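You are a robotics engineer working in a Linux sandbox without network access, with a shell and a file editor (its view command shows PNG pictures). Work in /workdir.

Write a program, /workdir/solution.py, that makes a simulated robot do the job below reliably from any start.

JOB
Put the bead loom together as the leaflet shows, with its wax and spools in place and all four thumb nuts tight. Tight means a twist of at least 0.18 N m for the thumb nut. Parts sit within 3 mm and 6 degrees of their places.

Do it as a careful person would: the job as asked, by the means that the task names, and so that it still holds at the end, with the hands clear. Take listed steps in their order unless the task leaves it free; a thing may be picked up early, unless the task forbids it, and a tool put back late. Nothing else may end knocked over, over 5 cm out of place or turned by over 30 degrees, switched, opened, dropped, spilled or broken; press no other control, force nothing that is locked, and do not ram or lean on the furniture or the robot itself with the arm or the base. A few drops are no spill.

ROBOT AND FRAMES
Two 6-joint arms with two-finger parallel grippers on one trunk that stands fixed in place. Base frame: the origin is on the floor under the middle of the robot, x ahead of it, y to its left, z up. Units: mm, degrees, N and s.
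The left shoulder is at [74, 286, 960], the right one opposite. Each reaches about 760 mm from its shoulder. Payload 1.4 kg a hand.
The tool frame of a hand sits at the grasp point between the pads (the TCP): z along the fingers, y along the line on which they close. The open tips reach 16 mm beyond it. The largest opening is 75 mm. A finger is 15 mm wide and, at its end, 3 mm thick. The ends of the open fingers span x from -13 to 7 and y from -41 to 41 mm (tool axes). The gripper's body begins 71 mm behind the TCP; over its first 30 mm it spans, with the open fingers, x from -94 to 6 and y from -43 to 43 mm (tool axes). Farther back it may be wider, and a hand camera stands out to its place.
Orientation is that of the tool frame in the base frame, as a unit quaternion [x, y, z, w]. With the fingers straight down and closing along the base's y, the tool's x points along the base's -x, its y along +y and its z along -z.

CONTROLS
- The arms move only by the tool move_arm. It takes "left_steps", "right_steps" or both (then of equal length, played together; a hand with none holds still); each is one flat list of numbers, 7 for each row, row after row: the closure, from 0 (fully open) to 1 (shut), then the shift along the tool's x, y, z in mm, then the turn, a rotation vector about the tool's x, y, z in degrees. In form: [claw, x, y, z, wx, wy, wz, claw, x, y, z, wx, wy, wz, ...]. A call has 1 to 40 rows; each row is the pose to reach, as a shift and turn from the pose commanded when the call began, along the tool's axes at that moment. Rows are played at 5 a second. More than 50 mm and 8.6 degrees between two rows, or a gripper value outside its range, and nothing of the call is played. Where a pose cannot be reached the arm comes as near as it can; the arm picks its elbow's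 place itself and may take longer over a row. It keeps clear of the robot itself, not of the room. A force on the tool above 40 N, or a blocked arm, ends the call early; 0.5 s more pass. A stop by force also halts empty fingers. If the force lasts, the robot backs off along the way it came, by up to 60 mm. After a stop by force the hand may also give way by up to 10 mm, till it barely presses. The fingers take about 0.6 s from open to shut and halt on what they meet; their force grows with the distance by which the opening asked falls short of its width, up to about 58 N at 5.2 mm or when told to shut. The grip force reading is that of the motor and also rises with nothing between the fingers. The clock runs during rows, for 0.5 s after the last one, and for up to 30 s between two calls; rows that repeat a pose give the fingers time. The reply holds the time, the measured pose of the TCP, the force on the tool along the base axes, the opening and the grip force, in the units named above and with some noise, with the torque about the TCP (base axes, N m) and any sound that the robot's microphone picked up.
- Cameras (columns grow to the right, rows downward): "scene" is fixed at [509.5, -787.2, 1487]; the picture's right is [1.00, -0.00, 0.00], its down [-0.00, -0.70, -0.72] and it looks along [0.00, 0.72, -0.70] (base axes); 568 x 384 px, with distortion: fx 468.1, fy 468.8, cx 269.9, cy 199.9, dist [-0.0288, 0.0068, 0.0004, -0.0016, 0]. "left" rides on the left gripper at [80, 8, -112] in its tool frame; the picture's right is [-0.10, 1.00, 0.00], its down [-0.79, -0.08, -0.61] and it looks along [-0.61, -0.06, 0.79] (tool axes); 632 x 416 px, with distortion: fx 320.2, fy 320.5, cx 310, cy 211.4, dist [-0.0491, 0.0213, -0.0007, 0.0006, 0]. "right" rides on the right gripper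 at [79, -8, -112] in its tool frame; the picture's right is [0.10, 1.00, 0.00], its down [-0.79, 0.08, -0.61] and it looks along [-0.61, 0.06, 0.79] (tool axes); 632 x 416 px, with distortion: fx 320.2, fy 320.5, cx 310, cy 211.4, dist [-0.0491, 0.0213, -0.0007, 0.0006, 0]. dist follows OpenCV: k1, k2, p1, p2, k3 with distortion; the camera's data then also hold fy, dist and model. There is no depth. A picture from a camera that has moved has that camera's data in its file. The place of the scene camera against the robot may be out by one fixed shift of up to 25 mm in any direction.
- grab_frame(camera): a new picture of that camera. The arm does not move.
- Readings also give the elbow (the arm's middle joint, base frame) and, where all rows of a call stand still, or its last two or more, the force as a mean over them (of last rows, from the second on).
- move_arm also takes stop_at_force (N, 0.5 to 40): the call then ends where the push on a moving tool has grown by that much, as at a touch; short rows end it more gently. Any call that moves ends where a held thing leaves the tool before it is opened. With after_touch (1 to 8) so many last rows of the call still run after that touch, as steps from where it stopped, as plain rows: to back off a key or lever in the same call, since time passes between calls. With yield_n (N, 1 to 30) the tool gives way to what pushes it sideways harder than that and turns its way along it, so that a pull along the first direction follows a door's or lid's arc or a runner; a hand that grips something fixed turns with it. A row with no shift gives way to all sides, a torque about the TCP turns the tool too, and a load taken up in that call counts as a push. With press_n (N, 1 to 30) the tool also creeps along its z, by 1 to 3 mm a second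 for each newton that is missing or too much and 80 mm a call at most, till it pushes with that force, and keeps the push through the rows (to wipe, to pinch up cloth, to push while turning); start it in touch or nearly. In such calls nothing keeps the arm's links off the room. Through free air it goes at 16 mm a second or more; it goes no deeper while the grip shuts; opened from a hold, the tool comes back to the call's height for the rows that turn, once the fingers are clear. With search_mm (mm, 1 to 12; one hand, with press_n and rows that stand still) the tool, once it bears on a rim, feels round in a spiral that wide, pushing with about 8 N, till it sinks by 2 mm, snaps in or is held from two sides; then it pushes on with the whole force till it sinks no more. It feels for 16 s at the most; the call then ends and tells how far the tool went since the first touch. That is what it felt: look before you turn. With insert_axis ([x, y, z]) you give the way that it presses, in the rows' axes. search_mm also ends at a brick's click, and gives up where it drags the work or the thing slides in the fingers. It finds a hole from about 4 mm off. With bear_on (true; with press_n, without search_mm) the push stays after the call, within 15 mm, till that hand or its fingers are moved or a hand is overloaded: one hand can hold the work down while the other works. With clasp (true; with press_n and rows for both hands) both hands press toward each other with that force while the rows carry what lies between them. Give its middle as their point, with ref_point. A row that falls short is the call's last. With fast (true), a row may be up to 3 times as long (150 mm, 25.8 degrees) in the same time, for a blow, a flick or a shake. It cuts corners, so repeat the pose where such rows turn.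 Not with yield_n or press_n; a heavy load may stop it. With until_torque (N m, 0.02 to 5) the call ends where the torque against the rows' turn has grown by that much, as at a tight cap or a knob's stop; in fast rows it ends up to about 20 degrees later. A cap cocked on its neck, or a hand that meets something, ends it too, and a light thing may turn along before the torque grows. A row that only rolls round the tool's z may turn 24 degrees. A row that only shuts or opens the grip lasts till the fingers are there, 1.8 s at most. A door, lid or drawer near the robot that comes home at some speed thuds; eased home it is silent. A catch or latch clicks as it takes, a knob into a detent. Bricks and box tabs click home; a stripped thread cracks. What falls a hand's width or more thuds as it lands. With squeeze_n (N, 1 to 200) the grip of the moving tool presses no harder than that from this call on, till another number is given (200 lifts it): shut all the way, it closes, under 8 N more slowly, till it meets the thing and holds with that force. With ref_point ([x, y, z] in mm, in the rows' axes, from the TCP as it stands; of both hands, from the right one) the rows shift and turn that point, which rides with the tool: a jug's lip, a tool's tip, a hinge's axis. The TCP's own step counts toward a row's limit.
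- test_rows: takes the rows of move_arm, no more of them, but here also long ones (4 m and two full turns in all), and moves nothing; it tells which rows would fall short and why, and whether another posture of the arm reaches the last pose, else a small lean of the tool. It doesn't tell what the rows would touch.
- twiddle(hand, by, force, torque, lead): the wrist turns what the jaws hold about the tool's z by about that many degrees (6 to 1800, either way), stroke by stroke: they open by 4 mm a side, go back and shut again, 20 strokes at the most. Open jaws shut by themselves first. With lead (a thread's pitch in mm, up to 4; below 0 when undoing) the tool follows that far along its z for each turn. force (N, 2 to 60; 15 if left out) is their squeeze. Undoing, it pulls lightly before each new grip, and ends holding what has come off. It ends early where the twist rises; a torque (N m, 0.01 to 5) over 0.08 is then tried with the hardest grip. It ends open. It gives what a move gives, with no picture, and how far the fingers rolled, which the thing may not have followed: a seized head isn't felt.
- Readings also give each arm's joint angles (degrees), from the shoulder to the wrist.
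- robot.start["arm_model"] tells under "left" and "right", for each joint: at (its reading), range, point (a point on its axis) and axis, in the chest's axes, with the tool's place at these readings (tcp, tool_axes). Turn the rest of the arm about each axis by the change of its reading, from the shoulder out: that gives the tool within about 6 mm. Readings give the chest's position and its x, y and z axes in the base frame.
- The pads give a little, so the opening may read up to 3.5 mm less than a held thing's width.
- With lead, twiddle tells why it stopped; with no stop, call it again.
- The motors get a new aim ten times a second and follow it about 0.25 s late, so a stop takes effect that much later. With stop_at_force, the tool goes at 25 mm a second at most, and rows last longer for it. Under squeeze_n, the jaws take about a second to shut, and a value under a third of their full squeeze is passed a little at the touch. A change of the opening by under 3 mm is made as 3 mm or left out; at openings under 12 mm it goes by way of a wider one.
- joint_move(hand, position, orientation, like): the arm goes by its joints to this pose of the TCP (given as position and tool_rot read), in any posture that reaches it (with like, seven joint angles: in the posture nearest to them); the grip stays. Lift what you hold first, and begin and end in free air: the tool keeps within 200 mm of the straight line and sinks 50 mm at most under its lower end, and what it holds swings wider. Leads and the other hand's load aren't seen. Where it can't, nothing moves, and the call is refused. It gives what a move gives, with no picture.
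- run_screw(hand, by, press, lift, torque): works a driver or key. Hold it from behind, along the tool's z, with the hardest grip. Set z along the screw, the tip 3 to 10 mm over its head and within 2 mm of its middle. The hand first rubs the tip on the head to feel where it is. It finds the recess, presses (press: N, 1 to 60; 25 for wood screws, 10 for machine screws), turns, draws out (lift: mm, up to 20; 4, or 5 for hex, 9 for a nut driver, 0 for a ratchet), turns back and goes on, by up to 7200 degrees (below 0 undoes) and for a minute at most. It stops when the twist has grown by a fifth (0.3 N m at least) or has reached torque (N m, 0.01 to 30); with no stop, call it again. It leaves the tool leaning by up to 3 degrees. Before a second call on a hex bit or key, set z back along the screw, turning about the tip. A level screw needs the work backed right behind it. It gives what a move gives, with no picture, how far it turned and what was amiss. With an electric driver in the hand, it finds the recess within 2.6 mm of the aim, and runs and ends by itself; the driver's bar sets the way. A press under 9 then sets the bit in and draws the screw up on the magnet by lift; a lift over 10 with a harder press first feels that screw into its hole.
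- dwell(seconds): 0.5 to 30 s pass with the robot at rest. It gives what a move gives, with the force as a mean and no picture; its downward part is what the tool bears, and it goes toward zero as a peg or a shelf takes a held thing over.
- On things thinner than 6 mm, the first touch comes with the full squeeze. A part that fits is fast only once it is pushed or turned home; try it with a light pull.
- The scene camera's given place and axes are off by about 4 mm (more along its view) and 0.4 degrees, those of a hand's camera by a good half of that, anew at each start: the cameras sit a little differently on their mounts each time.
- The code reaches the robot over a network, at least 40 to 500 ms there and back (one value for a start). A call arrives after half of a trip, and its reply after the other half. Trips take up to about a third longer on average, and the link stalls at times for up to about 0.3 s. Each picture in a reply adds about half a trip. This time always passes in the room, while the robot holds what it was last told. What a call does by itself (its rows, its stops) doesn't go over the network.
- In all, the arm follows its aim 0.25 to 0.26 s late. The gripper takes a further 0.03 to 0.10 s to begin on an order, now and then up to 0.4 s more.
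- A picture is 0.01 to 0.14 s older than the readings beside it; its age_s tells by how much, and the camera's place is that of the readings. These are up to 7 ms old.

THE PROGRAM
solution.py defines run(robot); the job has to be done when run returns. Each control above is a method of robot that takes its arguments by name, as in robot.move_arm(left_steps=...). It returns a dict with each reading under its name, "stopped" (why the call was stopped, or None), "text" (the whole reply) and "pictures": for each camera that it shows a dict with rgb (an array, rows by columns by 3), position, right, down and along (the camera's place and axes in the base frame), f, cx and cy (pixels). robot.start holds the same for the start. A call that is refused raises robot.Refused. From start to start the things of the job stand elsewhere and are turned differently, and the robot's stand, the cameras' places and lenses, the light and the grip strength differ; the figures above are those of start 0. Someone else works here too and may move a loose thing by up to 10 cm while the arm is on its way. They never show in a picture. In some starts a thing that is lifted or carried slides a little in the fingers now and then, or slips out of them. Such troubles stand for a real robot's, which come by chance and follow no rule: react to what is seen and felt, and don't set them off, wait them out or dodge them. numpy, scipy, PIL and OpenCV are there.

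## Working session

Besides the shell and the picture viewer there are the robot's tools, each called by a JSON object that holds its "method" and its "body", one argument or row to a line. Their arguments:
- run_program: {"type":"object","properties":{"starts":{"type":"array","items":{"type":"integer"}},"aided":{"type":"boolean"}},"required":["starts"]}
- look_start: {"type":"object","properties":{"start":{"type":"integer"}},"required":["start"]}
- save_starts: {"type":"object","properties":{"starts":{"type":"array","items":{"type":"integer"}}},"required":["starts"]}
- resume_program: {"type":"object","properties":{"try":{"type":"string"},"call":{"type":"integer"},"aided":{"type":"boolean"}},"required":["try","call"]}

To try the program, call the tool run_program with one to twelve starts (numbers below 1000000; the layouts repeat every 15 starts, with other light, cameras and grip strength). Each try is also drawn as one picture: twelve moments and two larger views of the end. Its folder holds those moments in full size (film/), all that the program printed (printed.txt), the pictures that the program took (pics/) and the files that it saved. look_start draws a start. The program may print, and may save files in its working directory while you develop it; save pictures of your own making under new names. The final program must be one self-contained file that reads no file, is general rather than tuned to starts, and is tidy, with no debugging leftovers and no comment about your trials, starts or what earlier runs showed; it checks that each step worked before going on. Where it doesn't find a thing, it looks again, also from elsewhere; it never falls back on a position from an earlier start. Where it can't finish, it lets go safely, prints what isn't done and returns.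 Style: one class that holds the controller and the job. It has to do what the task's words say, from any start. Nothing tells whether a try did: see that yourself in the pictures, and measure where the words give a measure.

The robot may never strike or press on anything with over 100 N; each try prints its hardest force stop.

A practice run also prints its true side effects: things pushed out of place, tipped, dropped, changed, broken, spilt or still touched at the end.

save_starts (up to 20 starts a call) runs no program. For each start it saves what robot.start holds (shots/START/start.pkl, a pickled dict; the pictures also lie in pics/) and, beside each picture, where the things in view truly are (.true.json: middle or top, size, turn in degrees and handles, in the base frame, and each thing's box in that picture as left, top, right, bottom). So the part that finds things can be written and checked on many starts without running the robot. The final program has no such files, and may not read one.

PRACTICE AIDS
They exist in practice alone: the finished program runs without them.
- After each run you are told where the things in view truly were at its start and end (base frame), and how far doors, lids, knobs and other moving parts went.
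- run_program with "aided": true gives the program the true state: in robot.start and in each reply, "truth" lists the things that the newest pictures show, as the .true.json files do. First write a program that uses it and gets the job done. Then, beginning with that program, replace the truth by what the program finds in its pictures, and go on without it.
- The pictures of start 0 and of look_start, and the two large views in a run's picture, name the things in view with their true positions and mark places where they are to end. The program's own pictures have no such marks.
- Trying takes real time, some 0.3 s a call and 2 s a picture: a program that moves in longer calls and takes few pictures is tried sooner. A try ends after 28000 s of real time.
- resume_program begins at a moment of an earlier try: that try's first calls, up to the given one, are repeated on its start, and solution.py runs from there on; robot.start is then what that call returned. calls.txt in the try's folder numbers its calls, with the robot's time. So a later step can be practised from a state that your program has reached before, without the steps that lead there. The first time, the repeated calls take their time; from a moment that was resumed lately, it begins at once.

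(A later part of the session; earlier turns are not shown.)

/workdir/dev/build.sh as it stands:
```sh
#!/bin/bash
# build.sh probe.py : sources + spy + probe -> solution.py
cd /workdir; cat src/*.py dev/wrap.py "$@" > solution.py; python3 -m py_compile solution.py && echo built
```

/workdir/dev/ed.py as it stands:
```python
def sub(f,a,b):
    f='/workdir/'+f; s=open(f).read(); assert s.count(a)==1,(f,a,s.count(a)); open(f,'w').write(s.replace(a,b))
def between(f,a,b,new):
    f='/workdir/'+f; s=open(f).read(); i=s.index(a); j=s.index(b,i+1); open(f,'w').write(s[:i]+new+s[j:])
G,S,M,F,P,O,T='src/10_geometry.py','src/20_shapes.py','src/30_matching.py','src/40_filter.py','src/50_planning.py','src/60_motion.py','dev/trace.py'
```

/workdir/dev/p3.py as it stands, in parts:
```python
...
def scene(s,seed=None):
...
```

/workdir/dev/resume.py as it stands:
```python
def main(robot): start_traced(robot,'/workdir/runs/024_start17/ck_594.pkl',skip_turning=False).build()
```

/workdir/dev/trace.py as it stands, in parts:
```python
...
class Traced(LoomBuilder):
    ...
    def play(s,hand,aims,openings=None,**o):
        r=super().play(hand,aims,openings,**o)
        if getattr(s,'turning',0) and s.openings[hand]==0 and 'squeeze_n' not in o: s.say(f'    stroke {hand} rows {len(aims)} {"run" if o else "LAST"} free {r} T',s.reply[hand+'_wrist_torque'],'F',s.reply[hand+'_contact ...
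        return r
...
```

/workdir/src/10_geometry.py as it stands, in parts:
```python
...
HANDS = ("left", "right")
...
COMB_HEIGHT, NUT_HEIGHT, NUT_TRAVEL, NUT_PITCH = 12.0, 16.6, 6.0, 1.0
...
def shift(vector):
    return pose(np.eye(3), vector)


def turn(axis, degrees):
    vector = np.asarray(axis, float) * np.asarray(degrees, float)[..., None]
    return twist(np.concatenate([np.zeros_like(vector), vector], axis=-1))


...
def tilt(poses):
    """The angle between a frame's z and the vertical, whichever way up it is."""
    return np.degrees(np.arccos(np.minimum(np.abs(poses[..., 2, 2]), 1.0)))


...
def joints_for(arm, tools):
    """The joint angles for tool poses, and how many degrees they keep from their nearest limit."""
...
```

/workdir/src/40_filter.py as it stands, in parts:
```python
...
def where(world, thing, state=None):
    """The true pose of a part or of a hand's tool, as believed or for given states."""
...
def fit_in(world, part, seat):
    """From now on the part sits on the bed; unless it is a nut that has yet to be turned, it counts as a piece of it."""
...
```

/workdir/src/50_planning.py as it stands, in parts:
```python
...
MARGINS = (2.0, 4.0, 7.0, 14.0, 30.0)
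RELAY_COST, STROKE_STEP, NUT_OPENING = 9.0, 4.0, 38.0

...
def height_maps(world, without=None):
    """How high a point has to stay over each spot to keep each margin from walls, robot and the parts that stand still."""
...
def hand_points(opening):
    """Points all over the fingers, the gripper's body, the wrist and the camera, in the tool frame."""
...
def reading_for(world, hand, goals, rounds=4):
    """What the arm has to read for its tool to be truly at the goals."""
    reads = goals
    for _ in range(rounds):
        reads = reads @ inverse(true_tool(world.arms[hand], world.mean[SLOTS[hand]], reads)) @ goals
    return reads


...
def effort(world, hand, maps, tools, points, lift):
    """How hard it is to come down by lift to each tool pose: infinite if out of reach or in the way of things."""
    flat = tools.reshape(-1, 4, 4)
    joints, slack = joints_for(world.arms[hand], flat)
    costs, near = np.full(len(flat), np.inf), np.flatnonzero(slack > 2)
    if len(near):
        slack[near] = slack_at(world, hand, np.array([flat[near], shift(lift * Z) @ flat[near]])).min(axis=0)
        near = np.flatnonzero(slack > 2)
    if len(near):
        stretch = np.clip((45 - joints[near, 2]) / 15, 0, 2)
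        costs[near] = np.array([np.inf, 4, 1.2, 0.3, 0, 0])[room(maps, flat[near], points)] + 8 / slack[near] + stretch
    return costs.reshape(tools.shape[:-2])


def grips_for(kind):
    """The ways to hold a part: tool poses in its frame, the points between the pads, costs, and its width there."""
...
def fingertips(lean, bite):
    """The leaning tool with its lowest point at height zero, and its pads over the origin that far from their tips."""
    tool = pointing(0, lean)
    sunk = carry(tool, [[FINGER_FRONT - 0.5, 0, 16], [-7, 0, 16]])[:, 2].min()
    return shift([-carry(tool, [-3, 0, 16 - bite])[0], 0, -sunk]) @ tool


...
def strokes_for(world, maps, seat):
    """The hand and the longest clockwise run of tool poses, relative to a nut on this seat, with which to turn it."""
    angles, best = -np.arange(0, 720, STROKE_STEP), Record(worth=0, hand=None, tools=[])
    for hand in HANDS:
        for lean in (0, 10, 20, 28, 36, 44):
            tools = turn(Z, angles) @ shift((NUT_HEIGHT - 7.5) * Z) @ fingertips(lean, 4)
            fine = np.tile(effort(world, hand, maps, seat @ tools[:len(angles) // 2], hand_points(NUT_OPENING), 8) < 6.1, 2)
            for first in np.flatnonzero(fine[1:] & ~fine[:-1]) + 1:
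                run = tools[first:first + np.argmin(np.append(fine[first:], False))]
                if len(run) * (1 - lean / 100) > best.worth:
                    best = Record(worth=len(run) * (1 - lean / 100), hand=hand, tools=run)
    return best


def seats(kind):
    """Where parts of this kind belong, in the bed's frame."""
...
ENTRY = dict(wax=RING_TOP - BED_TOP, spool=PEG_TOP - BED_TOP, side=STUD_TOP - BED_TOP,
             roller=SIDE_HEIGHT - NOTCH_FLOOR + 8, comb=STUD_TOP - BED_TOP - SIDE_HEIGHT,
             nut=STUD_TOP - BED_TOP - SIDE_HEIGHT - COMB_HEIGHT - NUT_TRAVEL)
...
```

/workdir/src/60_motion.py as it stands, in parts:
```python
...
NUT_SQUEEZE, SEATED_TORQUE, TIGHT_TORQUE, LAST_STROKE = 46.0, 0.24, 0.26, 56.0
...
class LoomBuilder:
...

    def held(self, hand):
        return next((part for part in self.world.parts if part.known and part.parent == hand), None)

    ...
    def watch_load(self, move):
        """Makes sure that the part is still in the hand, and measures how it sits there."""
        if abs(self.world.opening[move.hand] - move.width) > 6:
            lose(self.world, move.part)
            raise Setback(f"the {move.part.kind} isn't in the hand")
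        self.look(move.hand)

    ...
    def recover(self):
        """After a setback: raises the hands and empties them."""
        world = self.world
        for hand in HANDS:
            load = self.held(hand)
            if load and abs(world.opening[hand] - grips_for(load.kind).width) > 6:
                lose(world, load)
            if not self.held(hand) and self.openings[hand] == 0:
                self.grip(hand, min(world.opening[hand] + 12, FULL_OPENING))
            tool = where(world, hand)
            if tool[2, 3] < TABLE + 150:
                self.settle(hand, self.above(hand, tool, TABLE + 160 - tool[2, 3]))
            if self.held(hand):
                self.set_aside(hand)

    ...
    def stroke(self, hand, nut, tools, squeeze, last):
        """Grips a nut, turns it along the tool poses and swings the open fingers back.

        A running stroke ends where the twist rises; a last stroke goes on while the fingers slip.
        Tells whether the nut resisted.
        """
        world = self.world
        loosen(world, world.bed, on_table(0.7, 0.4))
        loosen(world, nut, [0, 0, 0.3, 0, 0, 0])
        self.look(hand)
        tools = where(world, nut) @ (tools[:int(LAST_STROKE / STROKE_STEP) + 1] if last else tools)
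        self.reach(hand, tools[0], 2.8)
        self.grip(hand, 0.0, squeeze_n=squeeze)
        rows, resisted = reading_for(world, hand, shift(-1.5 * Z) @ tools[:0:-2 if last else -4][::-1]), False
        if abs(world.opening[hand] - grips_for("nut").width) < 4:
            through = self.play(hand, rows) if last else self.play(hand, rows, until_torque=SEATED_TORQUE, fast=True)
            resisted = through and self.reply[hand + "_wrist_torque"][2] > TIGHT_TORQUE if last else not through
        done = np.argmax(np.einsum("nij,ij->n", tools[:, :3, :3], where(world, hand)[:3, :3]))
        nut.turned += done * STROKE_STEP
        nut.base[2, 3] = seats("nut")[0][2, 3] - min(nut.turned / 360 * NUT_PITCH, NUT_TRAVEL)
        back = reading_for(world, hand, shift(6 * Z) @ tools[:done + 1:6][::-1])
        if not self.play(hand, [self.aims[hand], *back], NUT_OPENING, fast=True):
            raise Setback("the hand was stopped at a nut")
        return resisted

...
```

```bash
cd /workdir; grep -v "align\|move_arm" runs/025_start17/printed.txt | cut -c1-175
```

```text
RESUMED 594
[594 0s] CHECKPOINT nut
[594 0s] TIGHTEN ([546.0, -32.0, 830.0], 172.0, 0)
[598 1008s]       settled in 2 F [-6.4, -2.8, -0.5]
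[600 1009s]   reached in 1 bed50 res68 nut78 err [ 0.7 -0.9  1. ] elbow 30
[602 1013s]     stroke right rows 9 run free True T [0.01, -0.03, 0.11] F [-11.8, -10.5, -0.1] w 25.2 z 823.5 0.0 ([546.0, -32.0, 830.0], 38.0, 0) [([453.0, -17.0, 784.0], -42
[605 1018s]   reached in 1 bed51 res68 nut78 err [0.  1.5 1.1] elbow 29
[607 1024s]     stroke right rows 9 run free True T [0.1, -0.05, 0.13] F [-12.2, -11.2, 0.6] w 25.8 z 823.2 136.0 ([546.0, -32.0, 830.0], -98.0, 0) [([453.0, -17.0, 784.0], -4
[613 1031s]   reached in 4 bed51 res73 nut77 err [-2.  -0.5 -5.2] elbow 23
[615 1037s]     stroke right rows 9 run free True T [0.19, -0.04, 0.11] F [-11.9, -11.7, 0.8] w 25.2 z 822.8 272.0 ([546.0, -33.0, 829.0], 127.0, 0) [([453.0, -17.0, 784.0], -
[619 1042s]   reached in 2 bed50 res74 nut77 err [-1.4 -1.3  0.2] elbow 19
[621 1047s]     stroke right rows 9 run free True T [0.2, -0.2, 0.09] F [-11.3, -8.5, -0.7] w 25.8 z 822.2 408.0 ([546.0, -32.0, 829.0], -8.0, 0) [([453.0, -17.0, 784.0], -42.
[626 1053s]   reached in 3 bed51 res75 nut75 err [-2.2 -1.6  2.1] elbow 18
[633 1061s]   reached in 4 bed50 res74 nut77 err [-0.3 -0.1 -0.5] elbow 28
[635 1066s]     stroke right rows 9 run free True T [0.27, -0.14, 0.12] F [-10.9, -10.1, 0.9] w 25.5 z 821.5 544.0 ([545.0, -33.0, 829.0], -148.0, 0) [([452.0, -17.0, 784.0], 
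[638 1071s]   reached in 1 bed51 res76 nut78 err [-0.7 -0.2 -2. ] elbow 27
[640 1076s]     stroke right rows 9 run free True T [0.14, -0.12, 0.07] F [-9.4, -10.6, -0.8] w 25.8 z 821.3 680.0 ([545.0, -33.0, 828.0], 78.0, 0) [([452.0, -17.0, 784.0], -4
[645 1083s]   reached in 3 bed51 res70 nut75 err [-0.3 -0.1  3.1] elbow 19
[650 1089s]   reached in 2 bed51 res67 nut75 err [-2.1 -0.9 -0.4] elbow 20
[652 1094s]     stroke right rows 9 run free True T [-0.04, 0.23, 0.09] F [-9.7, -8.2, 0.8] w 25.2 z 820.7 816.0 ([545.0, -33.0, 828.0], -81.0, 0) [([452.0, -17.0, 784.0], -42
[656 1100s]   reached in 2 bed51 res77 nut76 err [-1.2 -1.3  2.1] elbow 24
[658 1105s]     stroke right rows 9 run free True T [0.22, -0.11, 0.14] F [-13.4, -11.2, 0.4] w 25.8 z 820.2 952.0 ([545.0, -33.0, 827.0], 144.0, 0) [([452.0, -17.0, 784.0], -
[662 1110s]   reached in 2 bed51 res70 nut76 err [-1.6 -0.5  1.4] elbow 24
[664 1115s]     stroke right rows 9 run free True T [-0.01, -0.03, 0.08] F [5.6, 5.8, -0.4] w 25.2 z 819.7 1088.0 ([545.0, -33.0, 827.0], 8.0, 0) [([452.0, -17.0, 784.0], -42.
[670 1124s]   reached in 4 bed51 res73 nut76 err [-1.3 -0.1 -2.4] elbow 21
[672 1129s]     stroke right rows 9 run free True T [0.15, 0.05, 0.03] F [-2.6, -3.4, -0.2] w 25.8 z 819.2 1224.0 ([545.0, -33.0, 827.0], -127.0, 0) [([452.0, -17.0, 784.0], -
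[676 1134s]   reached in 2 bed52 res72 nut75 err [-1.6 -0.2 -2. ] elbow 27
[678 1138s]     stroke right rows 9 run free True T [0.06, -0.12, 0.11] F [-13.0, -12.0, 0.1] w 25.2 z 818.8 1360.0 ([545.0, -33.0, 826.0], 98.0, 0) [([452.0, -17.0, 784.0], -
[682 1144s]   reached in 2 bed50 res76 nut76 err [-2.2 -0.6  0.5] elbow 28
[689 1152s]   reached in 4 bed51 res73 nut75 err [-0.  -3.6  5. ] elbow 14
[696 1161s]   reached in 4 bed51 res77 nut77 err [0.3 0.3 2.5] elbow 19
[698 1165s]     stroke right rows 9 run free True T [0.1, -0.07, 0.02] F [8.0, 5.0, -0.6] w 25.2 z 818.6 1496.0 ([545.0, -33.0, 826.0], -26.0, 0) [([452.0, -17.0, 784.0], -42.
[704 1173s]   reached in 4 bed51 res71 nut75 err [-0.7  0.  -4.4] elbow 21
[706 1178s]     stroke right rows 9 run free True T [0.31, -0.15, 0.16] F [-13.8, -13.8, 0.3] w 25.8 z 818.2 1632.0 ([545.0, -33.0, 825.0], -161.0, 0) [([452.0, -17.0, 784.0],
[710 1183s]   reached in 2 bed50 res77 nut77 err [-0.6 -1.1  0.2] elbow 28
[712 1188s]     stroke right rows 9 run free True T [0.06, -0.07, -0.03] F [5.9, 4.9, 0.1] w 25.2 z 817.9 1768.0 ([545.0, -33.0, 825.0], 66.0, 0) [([452.0, -17.0, 784.0], -42.
[716 1194s]   reached in 2 bed50 res73 nut76 err [ 0.  -1.5  2.2] elbow 26
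[722 1201s]   reached in 3 bed50 res72 nut74 err [0.1 1.2 1.2] elbow 26
[727 1206s]   reached in 2 bed51 res69 nut75 err [-1.4 -0.4 -2.4] elbow 28
[729 1210s]     stroke right rows 9 run free False T [0.0, -0.06, -0.04] F [-8.3, -2.8, -1.1] w 0.0 z 817.5 1904.0 ([545.0, -33.0, 825.0], 65.0, 0) [([452.0, -17.0, 784.0], -4
[735 1217s]   reached in 4 bed50 res76 nut75 err [-1.9 -1.7  1.5] elbow 14
[740 1223s]   reached in 2 bed50 res66 nut77 err [-2.1  1.  -1.4] elbow 29
[742 1228s]     stroke right rows 9 run free True T [0.1, -0.12, 0.1] F [-11.1, -10.8, -0.6] w 25.2 z 817.7 1932.0 ([545.0, -33.0, 825.0], -56.0, 0) [([452.0, -17.0, 784.0], -
[746 1233s]   reached in 2 bed51 res79 nut78 err [-1.7  0.2  1.8] elbow 26
[748 1238s]     stroke right rows 9 run free False T [-0.03, 0.18, 0.09] F [13.2, 12.7, 1.0] w 4.1 z 817.4 2068.0 ([545.0, -33.0, 824.0], 168.0, 0) [([452.0, -17.0, 784.0], -4
[752 1243s]   reached in 2 bed51 res73 nut75 err [ 1.1 -0.8  0.1] elbow 35
[754 1247s]     stroke right rows 7 LAST free False T [0.0, -0.02, 0.01] F [0.2, -0.3, -0.5] w 0.0 z 817.0 2204.0 ([546.0, -33.0, 824.0], 149.0, 0) [([453.0, -17.0, 784.0], -4
[758 1252s]   reached in 2 bed51 res74 nut78 err [-0.7 -2.6  0.2] elbow 27
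[763 1258s]   reached in 2 bed50 res71 nut74 err [ 0.  -0.6  2.6] elbow 30
[770 1266s]   reached in 4 bed51 res68 nut76 err [0.3 0.9 2. ] elbow 28
[774 1271s]   reached in 1 bed52 res73 nut77 err [ 0.2 -1.  -2.4] elbow 31
[776 1274s]     stroke right rows 9 run free False T [-0.09, 0.15, -0.05] F [-5.7, -0.7, -0.1] w 25.2 z 816.9 2260.0 ([545.0, -33.0, 824.0], 142.0, 0) [([452.0, -17.0, 784.0],
[778 1275s]   tightened 2264.0 ([545.0, -33.0, 824.0], 142.0, 0) PAST SEAT 30.0 bed [([452.0, -17.0, 784.0], -42.0, 0)]
Setback: a nut doesn't come tight.
[779 1277s] CHECKPOINT nut
[779 1277s] TIGHTEN ([545.0, -33.0, 824.0], 142.0, 0)
[786 1285s]   reached in 3 bed51 res71 nut75 err [-0.7  2.1 -1.8] elbow 44
[788 1288s]     stroke right rows 9 run free False T [0.03, 0.05, -0.01] F [-8.5, -2.3, -0.4] w 25.2 z 816.6 2264.0 ([545.0, -33.0, 824.0], 138.0, 0) [([452.0, -17.0, 784.0], 
[791 1291s]   reached in 1 bed52 res72 nut75 err [-0.9  1.2  2.1] elbow 45
[793 1294s]     stroke right rows 7 LAST free False T [0.0, -0.01, -0.03] F [0.2, -0.8, -0.7] w 0.0 z 816.8 2264.0 ([545.0, -33.0, 824.0], 137.0, 0) [([452.0, -17.0, 784.0], -
[797 1298s]   reached in 2 bed51 res65 nut78 err [ 0.   0.6 -1.1] elbow 44
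[799 1301s]     stroke right rows 9 run free False T [0.04, -0.27, -0.28] F [-15.6, -4.1, -1.8] w 25.2 z 817.0 2292.0 ([545.0, -33.0, 824.0], 133.0, 0) [([452.0, -17.0, 784.0]
[802 1304s]   reached in 1 bed51 res67 nut74 err [ 1.8 -0.4  1.2] elbow 43
[804 1308s]     stroke right rows 7 LAST free False T [0.0, 0.03, 0.03] F [-0.2, -0.2, -0.6] w 0.0 z 816.8 2296.0 ([545.0, -33.0, 824.0], 133.0, 0) [([452.0, -17.0, 784.0], -4
[807 1311s]   reached in 1 bed50 res69 nut78 err [-1.6  2.   0.7] elbow 43
[809 1313s]     stroke right rows 9 run free False T [0.0, -0.03, 0.03] F [6.0, 0.9, 0.8] w 11.6 z 817.2 2332.0 ([545.0, -33.0, 824.0], 133.0, 0) [([452.0, -17.0, 784.0], -42.
[814 1319s]   reached in 3 bed50 res69 nut77 err [-0.5 -0.3 -1.4] elbow 36
[816 1323s]     stroke right rows 7 LAST free False T [0.03, -0.03, 0.01] F [0.0, -0.4, -1.3] w 0.0 z 816.9 2336.0 ([545.0, -33.0, 824.0], 132.0, 0) [([453.0, -17.0, 784.0], -
[822 1329s]   reached in 4 bed50 res65 nut77 err [-0.9  0.4 -3.5] elbow 45
[824 1332s]     stroke right rows 9 run free False T [-0.07, 0.07, -0.21] F [-12.6, -2.3, 0.2] w 25.2 z 817.1 2376.0 ([545.0, -33.0, 824.0], 133.0, 0) [([452.0, -17.0, 784.0],
[829 1337s]   reached in 3 bed52 res73 nut75 err [0.7 0.2 1. ] elbow 41
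[831 1340s]     stroke right rows 7 LAST free False T [-0.02, -0.04, 0.03] F [0.7, -1.1, 0.1] w 0.0 z 816.9 2380.0 ([546.0, -32.0, 824.0], 124.0, 0) [([453.0, -16.0, 784.0], -
[836 1346s]   reached in 3 bed51 res71 nut79 err [ 0.5 -0.4  3.1] elbow 41
[842 1352s]   reached in 3 bed51 res73 nut76 err [-0.3  0.3 -1.2] elbow 43
[844 1356s]     stroke right rows 7 LAST free True T [-0.07, 0.29, 0.8] F [13.8, 4.9, -0.2] w 25.2 z 817.0 2424.0 ([546.0, -32.0, 824.0], 122.0, 0) [([453.0, -16.0, 784.0], -4
[847 1358s]   tightened 2476.0 ([546.0, -32.0, 824.0], 122.0, 0) PAST SEAT 20.0 bed [([453.0, -16.0, 784.0], -42.0, 0)]
[847 1358s] CHECKPOINT nut
The loom is assembled.
real time 575 cpu 38
```

```bash
cd /workdir/dev && cat > n1.py <<'EOF'
from p3 import *
def loom(s,seed=None):
    w=scene(s,seed)
    for kind in list(ENTRY):
        for p,seat in zip([p for p in w.parts if p.kind==kind],seats(kind)):
            if kind!='nut': fit_in(w,p,seat)
            else: fit_in(w,p,seat@shift(-6*Z))
    return w
if __name__=='__main__':
  for s in map(int,sys.argv[1:]):
    w=loom(s)
    for p in [p for p in w.parts if p.kind=='nut']:
        maps=height_maps(w,p); seat=where(w,p); st=strokes_for(w,maps,seat)
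        if len(st.tools)>45: continue
        print('L',s,seat[:2,3].round(),'chosen',st.hand,len(st.tools)*4,tilt(st.tools[0]).round())
        angles=-np.arange(0,360,12.)
        for hand in HANDS:
            for lean in (10,20,28,36,44,50):
                tools=seat@turn(Z,angles)@shift((NUT_HEIGHT-7.5)*Z)@fingertips(lean,8.5)
                c=effort(w,hand,maps,tools,hand_points(NUT_OPENING),8); e=joints_for(w.arms[hand],tools)[0][:,2]
                k=np.argmax(np.isinf(c)&np.isinf(np.roll(c,1)))
                if np.isfinite(c).any(): print('  ',hand,lean,' '.join(f'{b:.0f}/{a:.1f}' for a,b in zip(np.roll(c,-k),np.roll(e,-k)) if np.isfinite(a)))
EOF
python3 n1.py 0 2 3 5 7 12 14
```

```text
L 0 [534. -55.] chosen right 148 28.0
   left 28 34/3.9 37/3.1 36/3.5
   left 36 46/1.1 55/0.8 60/1.7 62/1.6 61/1.6 57/1.7 49/1.9 34/3.1
   left 44 48/1.0 63/0.7 71/0.6 76/1.5 78/1.5 77/1.5 73/1.5 66/1.6 53/0.9
   left 50 58/0.8 72/0.6 80/0.6 85/1.5 87/1.5 86/1.5 82/1.5 75/1.5 63/0.7 42/1.5
   right 20 37/2.2 45/1.2 50/1.0 53/0.9 55/0.8 55/0.8 54/0.9 52/0.9 48/1.9 42/2.3 33/4.3
   right 28 38/2.9 52/0.9 60/0.8 66/0.7 70/0.7 73/0.6 73/0.6 72/0.6 69/0.7 64/1.6 57/1.7 47/1.9
   right 36 47/2.0 62/0.7 72/0.6 79/0.6 84/0.6 87/0.6 87/0.6 86/0.6 82/0.6 77/0.6 69/1.6 57/1.7 38/3.0
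   right 44 52/0.9 70/0.7 82/0.6 90/0.5 95/0.5 98/0.5 99/0.5 97/0.5 93/0.5 87/0.6 78/1.5 64/1.6 42/2.3
   right 50 56/0.8 75/0.6 88/0.6 97/0.5 102/0.5 106/0.5 106/0.5 105/0.5 101/0.5 94/0.5 84/1.5 69/1.6 45/2.0
L 2 [546. -32.] chosen right 136 36.0
   left 28 37/3.2 40/2.6 40/2.6 36/3.4
   left 36 45/1.1 55/0.8 61/1.6 64/1.6 63/1.6 61/1.6 54/1.7 43/1.4
   left 44 45/1.2 61/0.7 71/0.6 76/1.5 79/1.5 79/1.5 76/1.5 70/1.6 60/0.8 42/1.5
   left 50 55/0.8 70/0.7 80/0.6 85/1.5 88/1.5 88/1.5 85/1.5 79/1.5 69/0.7 52/0.9
   right 20 33/3.6 37/2.3 39/2.0 38/2.1 35/2.9
   right 28 43/1.4 52/0.9 58/0.8 62/0.7 63/0.7 62/0.7 60/0.8 55/1.7 47/1.9 33/4.6
   right 36 42/1.5 58/0.8 67/0.7 74/0.6 78/0.6 79/0.6 78/0.6 75/0.6 70/0.7 62/1.6 49/1.9
   right 44 52/0.9 69/0.7 79/0.6 86/0.6 90/0.5 92/0.5 91/0.5 88/0.6 82/0.6 73/1.5 59/1.7 34/3.9
   right 50 58/0.8 75/0.6 86/0.6 94/0.5 98/0.5 100/0.5 99/0.5 95/0.5 89/0.5 80/1.5 65/1.6 40/2.6
L 3 [553.  -3.] chosen right 116 36.0
   left 28 38/2.0 45/2.0 49/1.9 49/1.9 47/2.0 41/2.5
   left 36 50/0.9 60/0.8 66/0.7 69/1.6 69/1.6 67/1.6 62/1.6 53/0.9 38/2.1
   left 44 48/1.0 64/0.7 74/0.6 80/0.6 83/1.5 83/1.5 81/1.5 76/1.5 67/1.6 53/0.9
   left 50 57/0.8 73/0.6 82/0.6 88/0.6 91/0.5 92/1.4 89/1.4 84/1.5 76/1.5 62/0.7 36/2.5
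   right 28 33/3.8 43/1.3 49/1.0 51/0.9 51/0.9 48/1.0 42/1.5
   right 36 40/1.7 55/0.8 63/0.7 68/0.7 70/0.7 70/0.7 67/0.7 62/0.7 53/0.9 36/3.4
   right 44 55/0.8 68/0.7 77/0.6 82/0.6 84/0.6 84/0.6 81/0.6 76/0.6 66/0.7 51/1.8
   right 50 37/2.2 63/0.7 76/0.6 85/0.6 90/0.5 93/0.5 93/0.5 90/0.5 84/0.6 74/0.6 59/0.8
L 5 [536. -65.] chosen right 156 28.0
   left 36 46/1.1 54/0.9 58/0.8 58/0.8 55/0.8 49/1.9 36/3.5
   left 44 52/0.9 64/0.7 71/0.6 74/0.6 74/0.6 72/0.6 66/0.7 56/1.7 36/3.3
   left 50 42/1.4 63/0.7 74/0.6 80/0.6 84/0.6 84/0.6 82/0.6 76/0.6 66/1.6 49/1.9
   right 20 36/2.5 44/2.1 50/1.9 54/1.8 56/1.7 57/0.8 57/0.8 55/0.8 52/0.9 48/1.0 41/1.6 32/4.7
   right 28 32/4.1 48/1.9 58/1.7 65/1.6 70/1.6 73/1.5 75/0.6 74/0.6 72/0.6 69/0.7 63/0.7 55/0.8 43/1.3
   right 36 38/2.0 57/1.7 69/1.6 77/1.5 83/1.5 87/0.6 88/0.6 88/0.6 86/0.6 81/0.6 74/0.6 65/0.7 51/0.9
   right 44 42/2.4 64/1.6 78/1.5 87/1.5 94/1.4 98/0.5 100/0.5 99/0.5 97/0.5 92/0.5 84/0.6 73/0.6 57/0.8
   right 50 43/2.2 68/1.6 83/1.5 94/1.4 101/1.4 105/0.5 107/0.5 107/0.5 104/0.5 99/0.5 90/0.5 78/0.6 60/0.8
L 7 [517. -37.] chosen right 144 20.0
   left 28 41/1.6 49/1.0 54/0.9 56/0.8 55/1.7 53/1.8 47/1.9 38/3.1
   left 36 47/1.0 59/0.8 67/0.7 72/0.6 74/0.6 73/1.5 71/1.5 65/1.6 56/1.7 42/2.4
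   left 44 37/2.2 59/0.8 72/0.6 80/0.6 85/0.6 87/0.6 87/0.6 84/1.5 78/1.5 69/1.6 55/1.7
   left 50 45/1.1 67/0.7 80/0.6 88/0.6 93/0.5 95/0.5 95/0.5 92/1.4 86/1.5 77/1.5 62/1.6 35/3.6
   right 20 34/4.3 43/2.3 49/1.9 54/1.8 57/0.8 58/0.8 59/0.8 58/0.8 56/0.8 52/0.9 47/1.0 40/1.7
   right 28 44/2.2 55/1.7 63/1.6 69/1.6 73/0.6 75/0.6 76/0.6 75/0.6 72/0.6 68/0.7 61/0.7 52/0.9 38/2.9
   right 36 50/1.8 65/1.6 74/1.5 81/1.5 86/0.6 89/0.5 89/0.5 88/0.6 85/0.6 79/0.6 72/0.6 61/0.7 44/2.1
   right 44 55/1.7 72/1.5 84/1.5 92/0.5 97/0.5 100/0.5 101/0.5 99/0.5 96/0.5 89/0.5 80/0.6 67/0.7 48/1.0
   right 50 58/1.7 77/1.5 90/1.4 98/0.5 104/0.5 107/0.5 108/0.5 107/0.5 103/0.5 96/0.5 86/0.6 72/0.6 50/0.9
L 12 [501.  -8.] chosen right 156 28.0
   left 20 38/2.2 44/1.2 49/1.0 51/0.9 52/0.9 52/0.9 51/1.8 47/1.9 42/2.3 34/4.0
   left 28 42/1.4 54/0.9 62/0.7 67/0.7 70/0.7 71/0.6 71/0.6 69/1.6 65/1.6 59/1.7 51/1.8 37/3.2
   left 36 52/0.9 65/0.7 74/0.6 80/0.6 84/0.6 86/0.6 85/0.6 83/0.6 78/1.5 72/1.5 61/1.6 46/2.0
   left 44 34/3.2 60/0.8 74/0.6 85/0.6 91/0.5 96/0.5 97/0.5 97/0.5 94/0.5 89/1.4 81/1.5 70/1.6 53/1.8
   left 50 36/2.5 64/0.7 80/0.6 91/0.5 99/0.5 103/0.5 105/0.5 105/0.5 102/0.5 96/1.4 88/1.5 76/1.5 57/1.7
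   right 20 34/3.0 43/2.2 49/1.9 54/1.8 56/1.7 58/0.8 58/0.8 57/0.8 54/0.8 51/0.9 45/1.1 37/2.3
   right 28 46/2.0 57/1.7 64/1.6 70/1.6 73/1.5 75/0.6 75/0.6 74/0.6 71/0.6 66/0.7 59/0.8 49/1.0 33/3.8
   right 36 53/1.8 66/1.6 76/1.5 82/1.5 86/0.6 89/0.5 89/0.5 87/0.6 83/0.6 77/0.6 69/0.7 57/0.8 38/2.1
   right 44 32/4.3 59/1.7 74/1.5 85/1.5 93/1.4 98/0.5 100/0.5 100/0.5 98/0.5 94/0.5 87/0.6 77/0.6 63/0.7 41/1.6
   right 50 31/5.6 62/1.6 80/1.5 91/1.4 100/1.4 105/0.5 107/0.5 108/0.5 106/0.5 101/0.5 94/0.5 83/0.6 67/0.7 42/1.4
L 14 [517.  -1.] chosen left 132 28.0
   left 20 37/2.3 42/1.5 45/1.1 46/1.1 45/2.0 42/2.3 38/3.1
   left 28 38/2.1 51/0.9 58/0.8 63/0.7 66/0.7 67/0.7 66/1.6 63/1.6 59/1.7 51/1.8 39/2.8
   left 36 51/0.9 64/0.7 72/0.6 78/0.6 81/0.6 82/0.6 81/1.5 78/1.5 73/1.5 64/1.6 52/1.8
   left 44 35/2.8 60/0.8 74/0.6 83/0.6 90/0.5 93/0.5 94/0.5 93/0.5 90/1.4 84/1.5 75/1.5 61/1.6 37/3.1
   left 50 39/1.9 65/0.7 80/0.6 91/0.5 97/0.5 101/0.5 102/0.5 101/0.5 97/1.4 91/1.4 81/1.5 66/1.6 42/2.4
   right 20 35/3.7 41/2.5 45/1.1 46/1.1 46/1.1 45/1.2 41/1.6 35/2.8
   right 28 47/2.0 56/1.7 62/1.6 66/0.7 67/0.7 67/0.7 66/0.7 62/0.7 56/0.8 46/1.1
   right 36 43/2.2 59/1.7 69/1.6 76/0.6 80/0.6 82/0.6 82/0.6 80/0.6 76/0.6 69/0.7 59/0.8 43/1.4
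   right 44 52/1.8 69/1.6 80/1.5 88/0.6 92/0.5 95/0.5 95/0.5 92/0.5 87/0.6 80/0.6 68/0.7 51/0.9
   right 50 56/1.7 75/1.5 87/1.5 95/0.5 100/0.5 102/0.5 102/0.5 100/0.5 95/0.5 87/0.6 74/0.6 56/0.8
```

```bash
cd /workdir/dev && cat > /tmp/e.py <<'EOF'
from ed import *
sub(P,'''@ fingertips(lean, 4)
            fine = np.tile(effort(world, hand, maps, seat @ tools[:len(angles) // 2], hand_points(NUT_OPENING), 8) < 6.1, 2)
''','''@ fingertips(lean, 8.5)
            fine = effort(world, hand, maps, seat @ tools, hand_points(NUT_OPENING), 8) < 6.1
            fine &= joints_for(world.arms[hand], seat @ tools)[0][:, 2] > EASY_ELBOW
''')
sub(P,"RELAY_COST, STROKE_STEP, NUT_OPENING = 9.0, 4.0, 38.0","RELAY_COST, STROKE_STEP, NUT_OPENING, EASY_ELBOW = 9.0, 4.0, 38.0, 52.0")
sub(P,"np.clip((45 - joints[near, 2]) / 15, 0, 2)","np.maximum(EASY_ELBOW - joints[near, 2], 0) / 14")
sub(O,"tools = where(world, nut) @ (tools[","tools = shift(-1.5 * Z) @ where(world, nut) @ (tools[")
sub(O,'''        rows, resisted = reading_for(world, hand, shift(-1.5 * Z) @ tools[:0:-2 if last else -4][::-1]), False
        if abs(world.opening[hand] - grips_for("nut").width) < 4:
            through = self.play(hand, rows) if last else self.play(hand, rows, until_torque=SEATED_TORQUE, fast=True)
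            resisted = through and self.reply[hand + "_wrist_torque"][2] > TIGHT_TORQUE if last else not through
        done = np.argmax(np.einsum("nij,ij->n", tools[:, :3, :3], where(world, hand)[:3, :3]))
        nut.turned += done * STROKE_STEP
''','''        rows, resisted = reading_for(world, hand, shift(-Z) @ tools[:0:-2 if last else -4][::-1]), False
        if self.grips(hand, "nut"):
            through = self.play(hand, rows) if last else self.play(hand, rows, until_torque=SEATED_TORQUE, fast=True)
            resisted = through and self.reply[hand + "_wrist_torque"][2] > TIGHT_TORQUE if last else not through
        done = np.argmax(np.einsum("nij,ij->n", tools[:, :3, :3], where(world, hand)[:3, :3]))
        resisted = resisted and self.grips(hand, "nut")
        nut.turned += done * STROKE_STEP * self.grips(hand, "nut")
''')
sub(O,'''    def held(self, hand):''','''    def grips(self, hand, kind):
        """Tells whether the fingers stand as far apart as when they hold such a part."""
        return abs(self.world.opening[hand] + 1 - grips_for(kind).width) < 4.5

    def held(self, hand):''')
sub(O,"if abs(self.world.opening[move.hand] - move.width) > 6:","if not self.grips(move.hand, move.part.kind):")
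sub(O,"if load and abs(world.opening[hand] - grips_for(load.kind).width) > 6:","if load and not self.grips(hand, load.kind):")
EOF
PYTHONPATH=. python3 /tmp/e.py; ./build.sh dev/trace.py dev/resume.py
```

```text
built
```

{"method": "resume_program", "body": {
  "try": "024_start17",
  "call": 594,
  "aided": true
}}

```text
start 17: the program ran to its end; ended at 1205 s after 133 calls; force stops 0; side effects: none; picture: runs/026_start17/film.png
truly, at the start (base frame, mm): loom bed middle [453.0, -17.0, 784.0], turned -41.0 degrees; thread wax middle [652.0, -390.0, 750.0], turned 45.0 degrees; warp spool middle [653.0, -100.0, 760.0], turned -63.0 degrees; loom side middle [560.0, 146.0, 763.0], turned 139.0 degrees; warp roller middle [266.0, 207.0, 763.0], turned -39.0 degrees; comb bar middle [706.0, -283.0, 749.0], turned -24.0 degrees; warp spool middle [571.0, -333.0, 760.0], turned 131.0 degrees; loom side middle [620.0, 7.0, 763.0], turned -44.0 degrees; warp roller middle [313.0, 170.0, 763.0], turned -39.0 degrees; comb bar middle [675.0, -223.0, 749.0], turned -45.0 degrees; thumb nut middle [515.0, -228.0, 748.0], turned 165.0 degrees; thumb nut middle [563.0, -256.0, 748.0], turned -68.0 degrees; thumb nut middle [471.0, 145.0, 748.0], turned 71.0 degrees; thumb nut middle [634.0, -342.0, 748.0], turned 143.0 degrees; roller rest middle [289.0, 189.0, 753.0], turned -39.0 degrees; leaflet middle [629.0, 297.0, 873.0], turned -43.0 degrees
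truly, at the end (base frame, mm): loom bed middle [453.0, -17.0, 784.0], turned -42.0 degrees; thread wax middle [453.0, -16.0, 768.0], turned 90.0 degrees; warp spool middle [490.0, -49.0, 778.0], turned -53.0 degrees; loom side middle [419.0, -55.0, 781.0], turned 138.0 degrees; warp roller middle [365.0, 60.0, 789.0], turned -42.0 degrees; comb bar middle [393.0, 38.0, 813.0], turned -42.0 degrees; warp spool middle [416.0, 16.0, 778.0], turned 174.0 degrees; loom side middle [487.0, 20.0, 781.0], turned -42.0 degrees; warp roller middle [541.0, -96.0, 789.0], turned -42.0 degrees; comb bar middle [512.0, -69.0, 807.0], turned 138.0 degrees; thumb nut middle [360.0, -1.0, 829.0], turned -90.0 degrees; thumb nut middle [479.0, -107.0, 829.0], turned 11.0 degrees; thumb nut middle [426.0, 74.0, 829.0], turned -45.0 degrees; thumb nut middle [546.0, -33.0, 824.0], turned 146.0 degrees; sealed bead pot middle [389.0, 615.0, 779.0], turned -45.0 degrees; sealed bead pot middle [460.0, 559.0, 779.0], turned -45.0 degrees
0.1, -0.02, 0.11] F [-7.9, -6.8, -1.0] w 25.5 z 819.3 1456.0 ([546.0, -33.0, 826.0], 54.0, 0) [([453.0, -17.0, 784.0], -42.0, 0)]
[686 1141s]   reached in 2 bed53 res63 nut78 err [ 0.7 -0.9 -0.6] elbow 56
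[688 1145s]     stroke right rows 7 run free True T [0.25, -0.16, 0.11] F [-11.5, -10.7, -2.4] w 25.8 z 819.0 1568.0 ([546.0, -32.0, 826.0], -58.0, 0) [([453.0, -17.0, 784.0], -42.0, 0)]
[691 1148s]   reached in 1 bed52 res74 nut78 err [-0.   0.6  2. ] elbow 56
[693 1153s]     stroke right rows 7 run free True T [-0.04, -0.03, 0.01] F [-2.5, -2.5, 1.4] w 25.5 z 818.6 1680.0 ([546.0, -33.0, 825.0], -169.0, 0) [([453.0, -17.0, 784.0], -42.0, 0)]
[696 1157s]   reached in 1 bed52 res78 nut78 err [-0.6  0.4  1.8] elbow 57
[698 1161s]     stroke right rows 7 run free True T [0.0, 0.25, 0.13] F [8.7, 5.8, -0.1] w 25.2 z 818.3 1792.0 ([546.0, -33.0, 825.0], 79.0, 0) [([453.0, -17.0, 784.0], -42.0, 0)]
        align 0.43 -> 0.60 [-1.7 -0.5  0.1 -0.1  0.  -0.4] 802
[701 1165s]   reached in 1 bed52 res70 nut77 err [1.2 0.2 0.6] elbow 56
[703 1169s]     stroke right rows 7 run free True T [-0.05, 0.02, 0.06] F [7.2, 4.7, 0.7] w 25.5 z 818.2 1904.0 ([546.0, -33.0, 825.0], -33.0, 0) [([453.0, -17.0, 784.0], -42.0, 0)]
        align 0.42 -> 0.59 [ 1.5 -1.4 -0.3  0.   0.1  0.2] 812
[707 1174s]   reached in 2 bed53 res74 nut79 err [ 0.1 -0.3  0.4] elbow 56
[709 1178s]     stroke right rows 7 run free True T [0.21, 0.0, 0.13] F [0.0, -1.3, -2.2] w 25.8 z 817.7 2016.0 ([546.0, -33.0, 825.0], -145.0, 0) [([453.0, -17.0, 784.0], -42.0, 0)]
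[714 1184s]   reached in 3 bed52 res69 nut77 err [0.3 0.4 1.5] elbow 56
      [122] move_arm stopped in row 5 (right hand): the torque grew by the amount asked; the commanded pose is now the measured one ['stopped in row 5 (right hand): the torque grew by the amount asked; the commanded pose is now the measured one']
[716 1188s]     stroke right rows 7 run free False T [0.07, 0.01, -0.15] F [0.0, 0.7, -1.4] w 25.2 z 817.5 2128.0 ([546.0, -33.0, 824.0], 164.0, 0) [([453.0, -17.0, 784.0], -42.0, 0)]
[720 1192s]   reached in 2 bed52 res73 nut79 err [-0.9  0.  -1.6] elbow 58
[722 1196s]     stroke right rows 7 LAST free True T [-0.08, -0.21, 0.46] F [1.0, -1.4, 0.4] w 25.5 z 817.3 2184.0 ([546.0, -33.0, 824.0], 146.0, 0) [([453.0, -17.0, 784.0], -42.0, 0)]
[725 1198s]   tightened 2236.0 ([546.0, -33.0, 824.0], 146.0, 0) PAST SEAT 26.0 bed [([453.0, -17.0, 784.0], -42.0, 0)]
[725 1198s] CHECKPOINT nut
The loom is assembled.
real time 319 cpu 21
```

```bash
cd /workdir; grep -v "align\|move_arm" runs/026_start17/printed.txt | cut -c1-165 | head -40
```

```text
RESUMED 594
[594 0s] CHECKPOINT nut
[594 0s] TIGHTEN ([546.0, -32.0, 830.0], 172.0, 0)
[598 1007s]       settled in 2 F [5.5, 2.2, -0.2]
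[600 1010s]   reached in 1 bed52 res76 nut75 err [ 0.1 -0.6  0.5] elbow 57
[602 1014s]     stroke right rows 7 run free True T [-0.17, 0.14, 0.18] F [-9.1, -9.3, -0.3] w 25.8 z 823.3 0.0 ([546.0, -32.0, 830.0], 62.0, 0) [([453.0, -17.0, 784
[606 1019s]   reached in 2 bed51 res58 nut76 err [ 0.  -0.2 -0.5] elbow 57
[608 1024s]     stroke right rows 7 run free True T [-0.12, 0.08, 0.11] F [7.8, 5.9, -0.3] w 25.8 z 823.1 112.0 ([546.0, -32.0, 830.0], -49.0, 0) [([453.0, -17.0, 78
[613 1030s]   reached in 3 bed53 res59 nut77 err [ 0.3  0.1 -1.7] elbow 57
[615 1034s]     stroke right rows 7 run free True T [-0.05, 0.18, 0.14] F [-6.4, -7.0, -0.7] w 25.2 z 822.9 224.0 ([546.0, -32.0, 830.0], -160.0, 0) [([453.0, -17.0,
[619 1039s]   reached in 2 bed53 res68 nut76 err [-0.4 -0.3  0. ] elbow 57
[621 1044s]     stroke right rows 7 run free True T [-0.08, 0.0, 0.13] F [-9.7, -9.0, -1.0] w 25.8 z 822.6 336.0 ([546.0, -32.0, 829.0], 89.0, 0) [([453.0, -17.0, 78
[624 1047s]   reached in 1 bed52 res74 nut78 err [-1.4 -0.5  1.7] elbow 57
[626 1052s]     stroke right rows 7 run free True T [-0.09, 0.02, 0.07] F [3.0, 2.3, 1.0] w 25.8 z 822.2 448.0 ([546.0, -32.0, 829.0], -22.0, 0) [([453.0, -17.0, 784
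[630 1057s]   reached in 2 bed54 res64 nut77 err [1.3 1.6 1.3] elbow 56
[632 1062s]     stroke right rows 7 run free True T [0.07, -0.1, 0.11] F [-12.1, -9.4, 0.0] w 25.2 z 822.0 560.0 ([546.0, -32.0, 829.0], -133.0, 0) [([453.0, -17.0, 
[636 1066s]   reached in 2 bed53 res74 nut77 err [-0.9 -0.5 -1.2] elbow 58
[638 1071s]     stroke right rows 7 run free True T [-0.01, 0.0, 0.07] F [-12.1, -9.6, 0.5] w 25.5 z 821.6 672.0 ([546.0, -32.0, 828.0], 115.0, 0) [([453.0, -17.0, 7
[642 1076s]   reached in 2 bed52 res73 nut78 err [ 1.8 -0.5  2. ] elbow 56
[644 1080s]     stroke right rows 7 run free True T [0.12, -0.09, 0.13] F [-11.9, -10.2, -0.6] w 25.8 z 821.2 784.0 ([546.0, -32.0, 828.0], 3.0, 0) [([453.0, -17.0, 
[648 1084s]   reached in 2 bed53 res70 nut79 err [0.6 1.4 1.7] elbow 55
[650 1089s]     stroke right rows 7 run free True T [0.21, -0.12, 0.15] F [-11.0, -10.4, -2.0] w 25.5 z 821.1 896.0 ([546.0, -32.0, 828.0], -108.0, 0) [([453.0, -17.
[655 1095s]   reached in 3 bed53 res74 nut78 err [0.9 0.7 2.6] elbow 56
[657 1098s]     stroke right rows 7 run free True T [0.17, 0.01, 0.15] F [-11.6, -9.9, -1.1] w 25.2 z 820.8 1008.0 ([546.0, -32.0, 827.0], 140.0, 0) [([453.0, -17.0,
[661 1103s]   reached in 2 bed53 res64 nut76 err [0.4 0.8 0.9] elbow 56
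[663 1107s]     stroke right rows 7 run free True T [-0.09, 0.14, 0.11] F [-3.0, -2.0, -0.3] w 25.8 z 820.5 1120.0 ([546.0, -32.0, 827.0], 28.0, 0) [([453.0, -17.0, 
[667 1112s]   reached in 2 bed52 res77 nut77 err [-0.5 -0.7 -0.6] elbow 57
[669 1117s]     stroke right rows 7 run free True T [0.37, -0.15, 0.11] F [-12.7, -10.7, -0.6] w 25.8 z 820.0 1232.0 ([546.0, -32.0, 827.0], -84.0, 0) [([453.0, -17.
[673 1121s]   reached in 2 bed53 res75 nut80 err [0.2 0.5 0.7] elbow 57
[675 1126s]     stroke right rows 7 run free True T [0.18, -0.17, 0.11] F [-11.7, -10.2, -2.8] w 25.2 z 819.6 1344.0 ([546.0, -32.0, 826.0], 166.0, 0) [([453.0, -17.
[680 1132s]   reached in 3 bed53 res70 nut77 err [0.8 0.4 1.6] elbow 56
[682 1136s]     stroke right rows 7 run free True T [0.1, -0.02, 0.11] F [-7.9, -6.8, -1.0] w 25.5 z 819.3 1456.0 ([546.0, -33.0, 826.0], 54.0, 0) [([453.0, -17.0, 7
[686 1141s]   reached in 2 bed53 res63 nut78 err [ 0.7 -0.9 -0.6] elbow 56
[688 1145s]     stroke right rows 7 run free True T [0.25, -0.16, 0.11] F [-11.5, -10.7, -2.4] w 25.8 z 819.0 1568.0 ([546.0, -32.0, 826.0], -58.0, 0) [([453.0, -17.
[691 1148s]   reached in 1 bed52 res74 nut78 err [-0.   0.6  2. ] elbow 56
[693 1153s]     stroke right rows 7 run free True T [-0.04, -0.03, 0.01] F [-2.5, -2.5, 1.4] w 25.5 z 818.6 1680.0 ([546.0, -33.0, 825.0], -169.0, 0) [([453.0, -17.0
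[696 1157s]   reached in 1 bed52 res78 nut78 err [-0.6  0.4  1.8] elbow 57
[698 1161s]     stroke right rows 7 run free True T [0.0, 0.25, 0.13] F [8.7, 5.8, -0.1] w 25.2 z 818.3 1792.0 ([546.0, -33.0, 825.0], 79.0, 0) [([453.0, -17.0, 784.
[701 1165s]   reached in 1 bed52 res70 nut77 err [1.2 0.2 0.6] elbow 56
[703 1169s]     stroke right rows 7 run free True T [-0.05, 0.02, 0.06] F [7.2, 4.7, 0.7] w 25.5 z 818.2 1904.0 ([546.0, -33.0, 825.0], -33.0, 0) [([453.0, -17.0, 78
```

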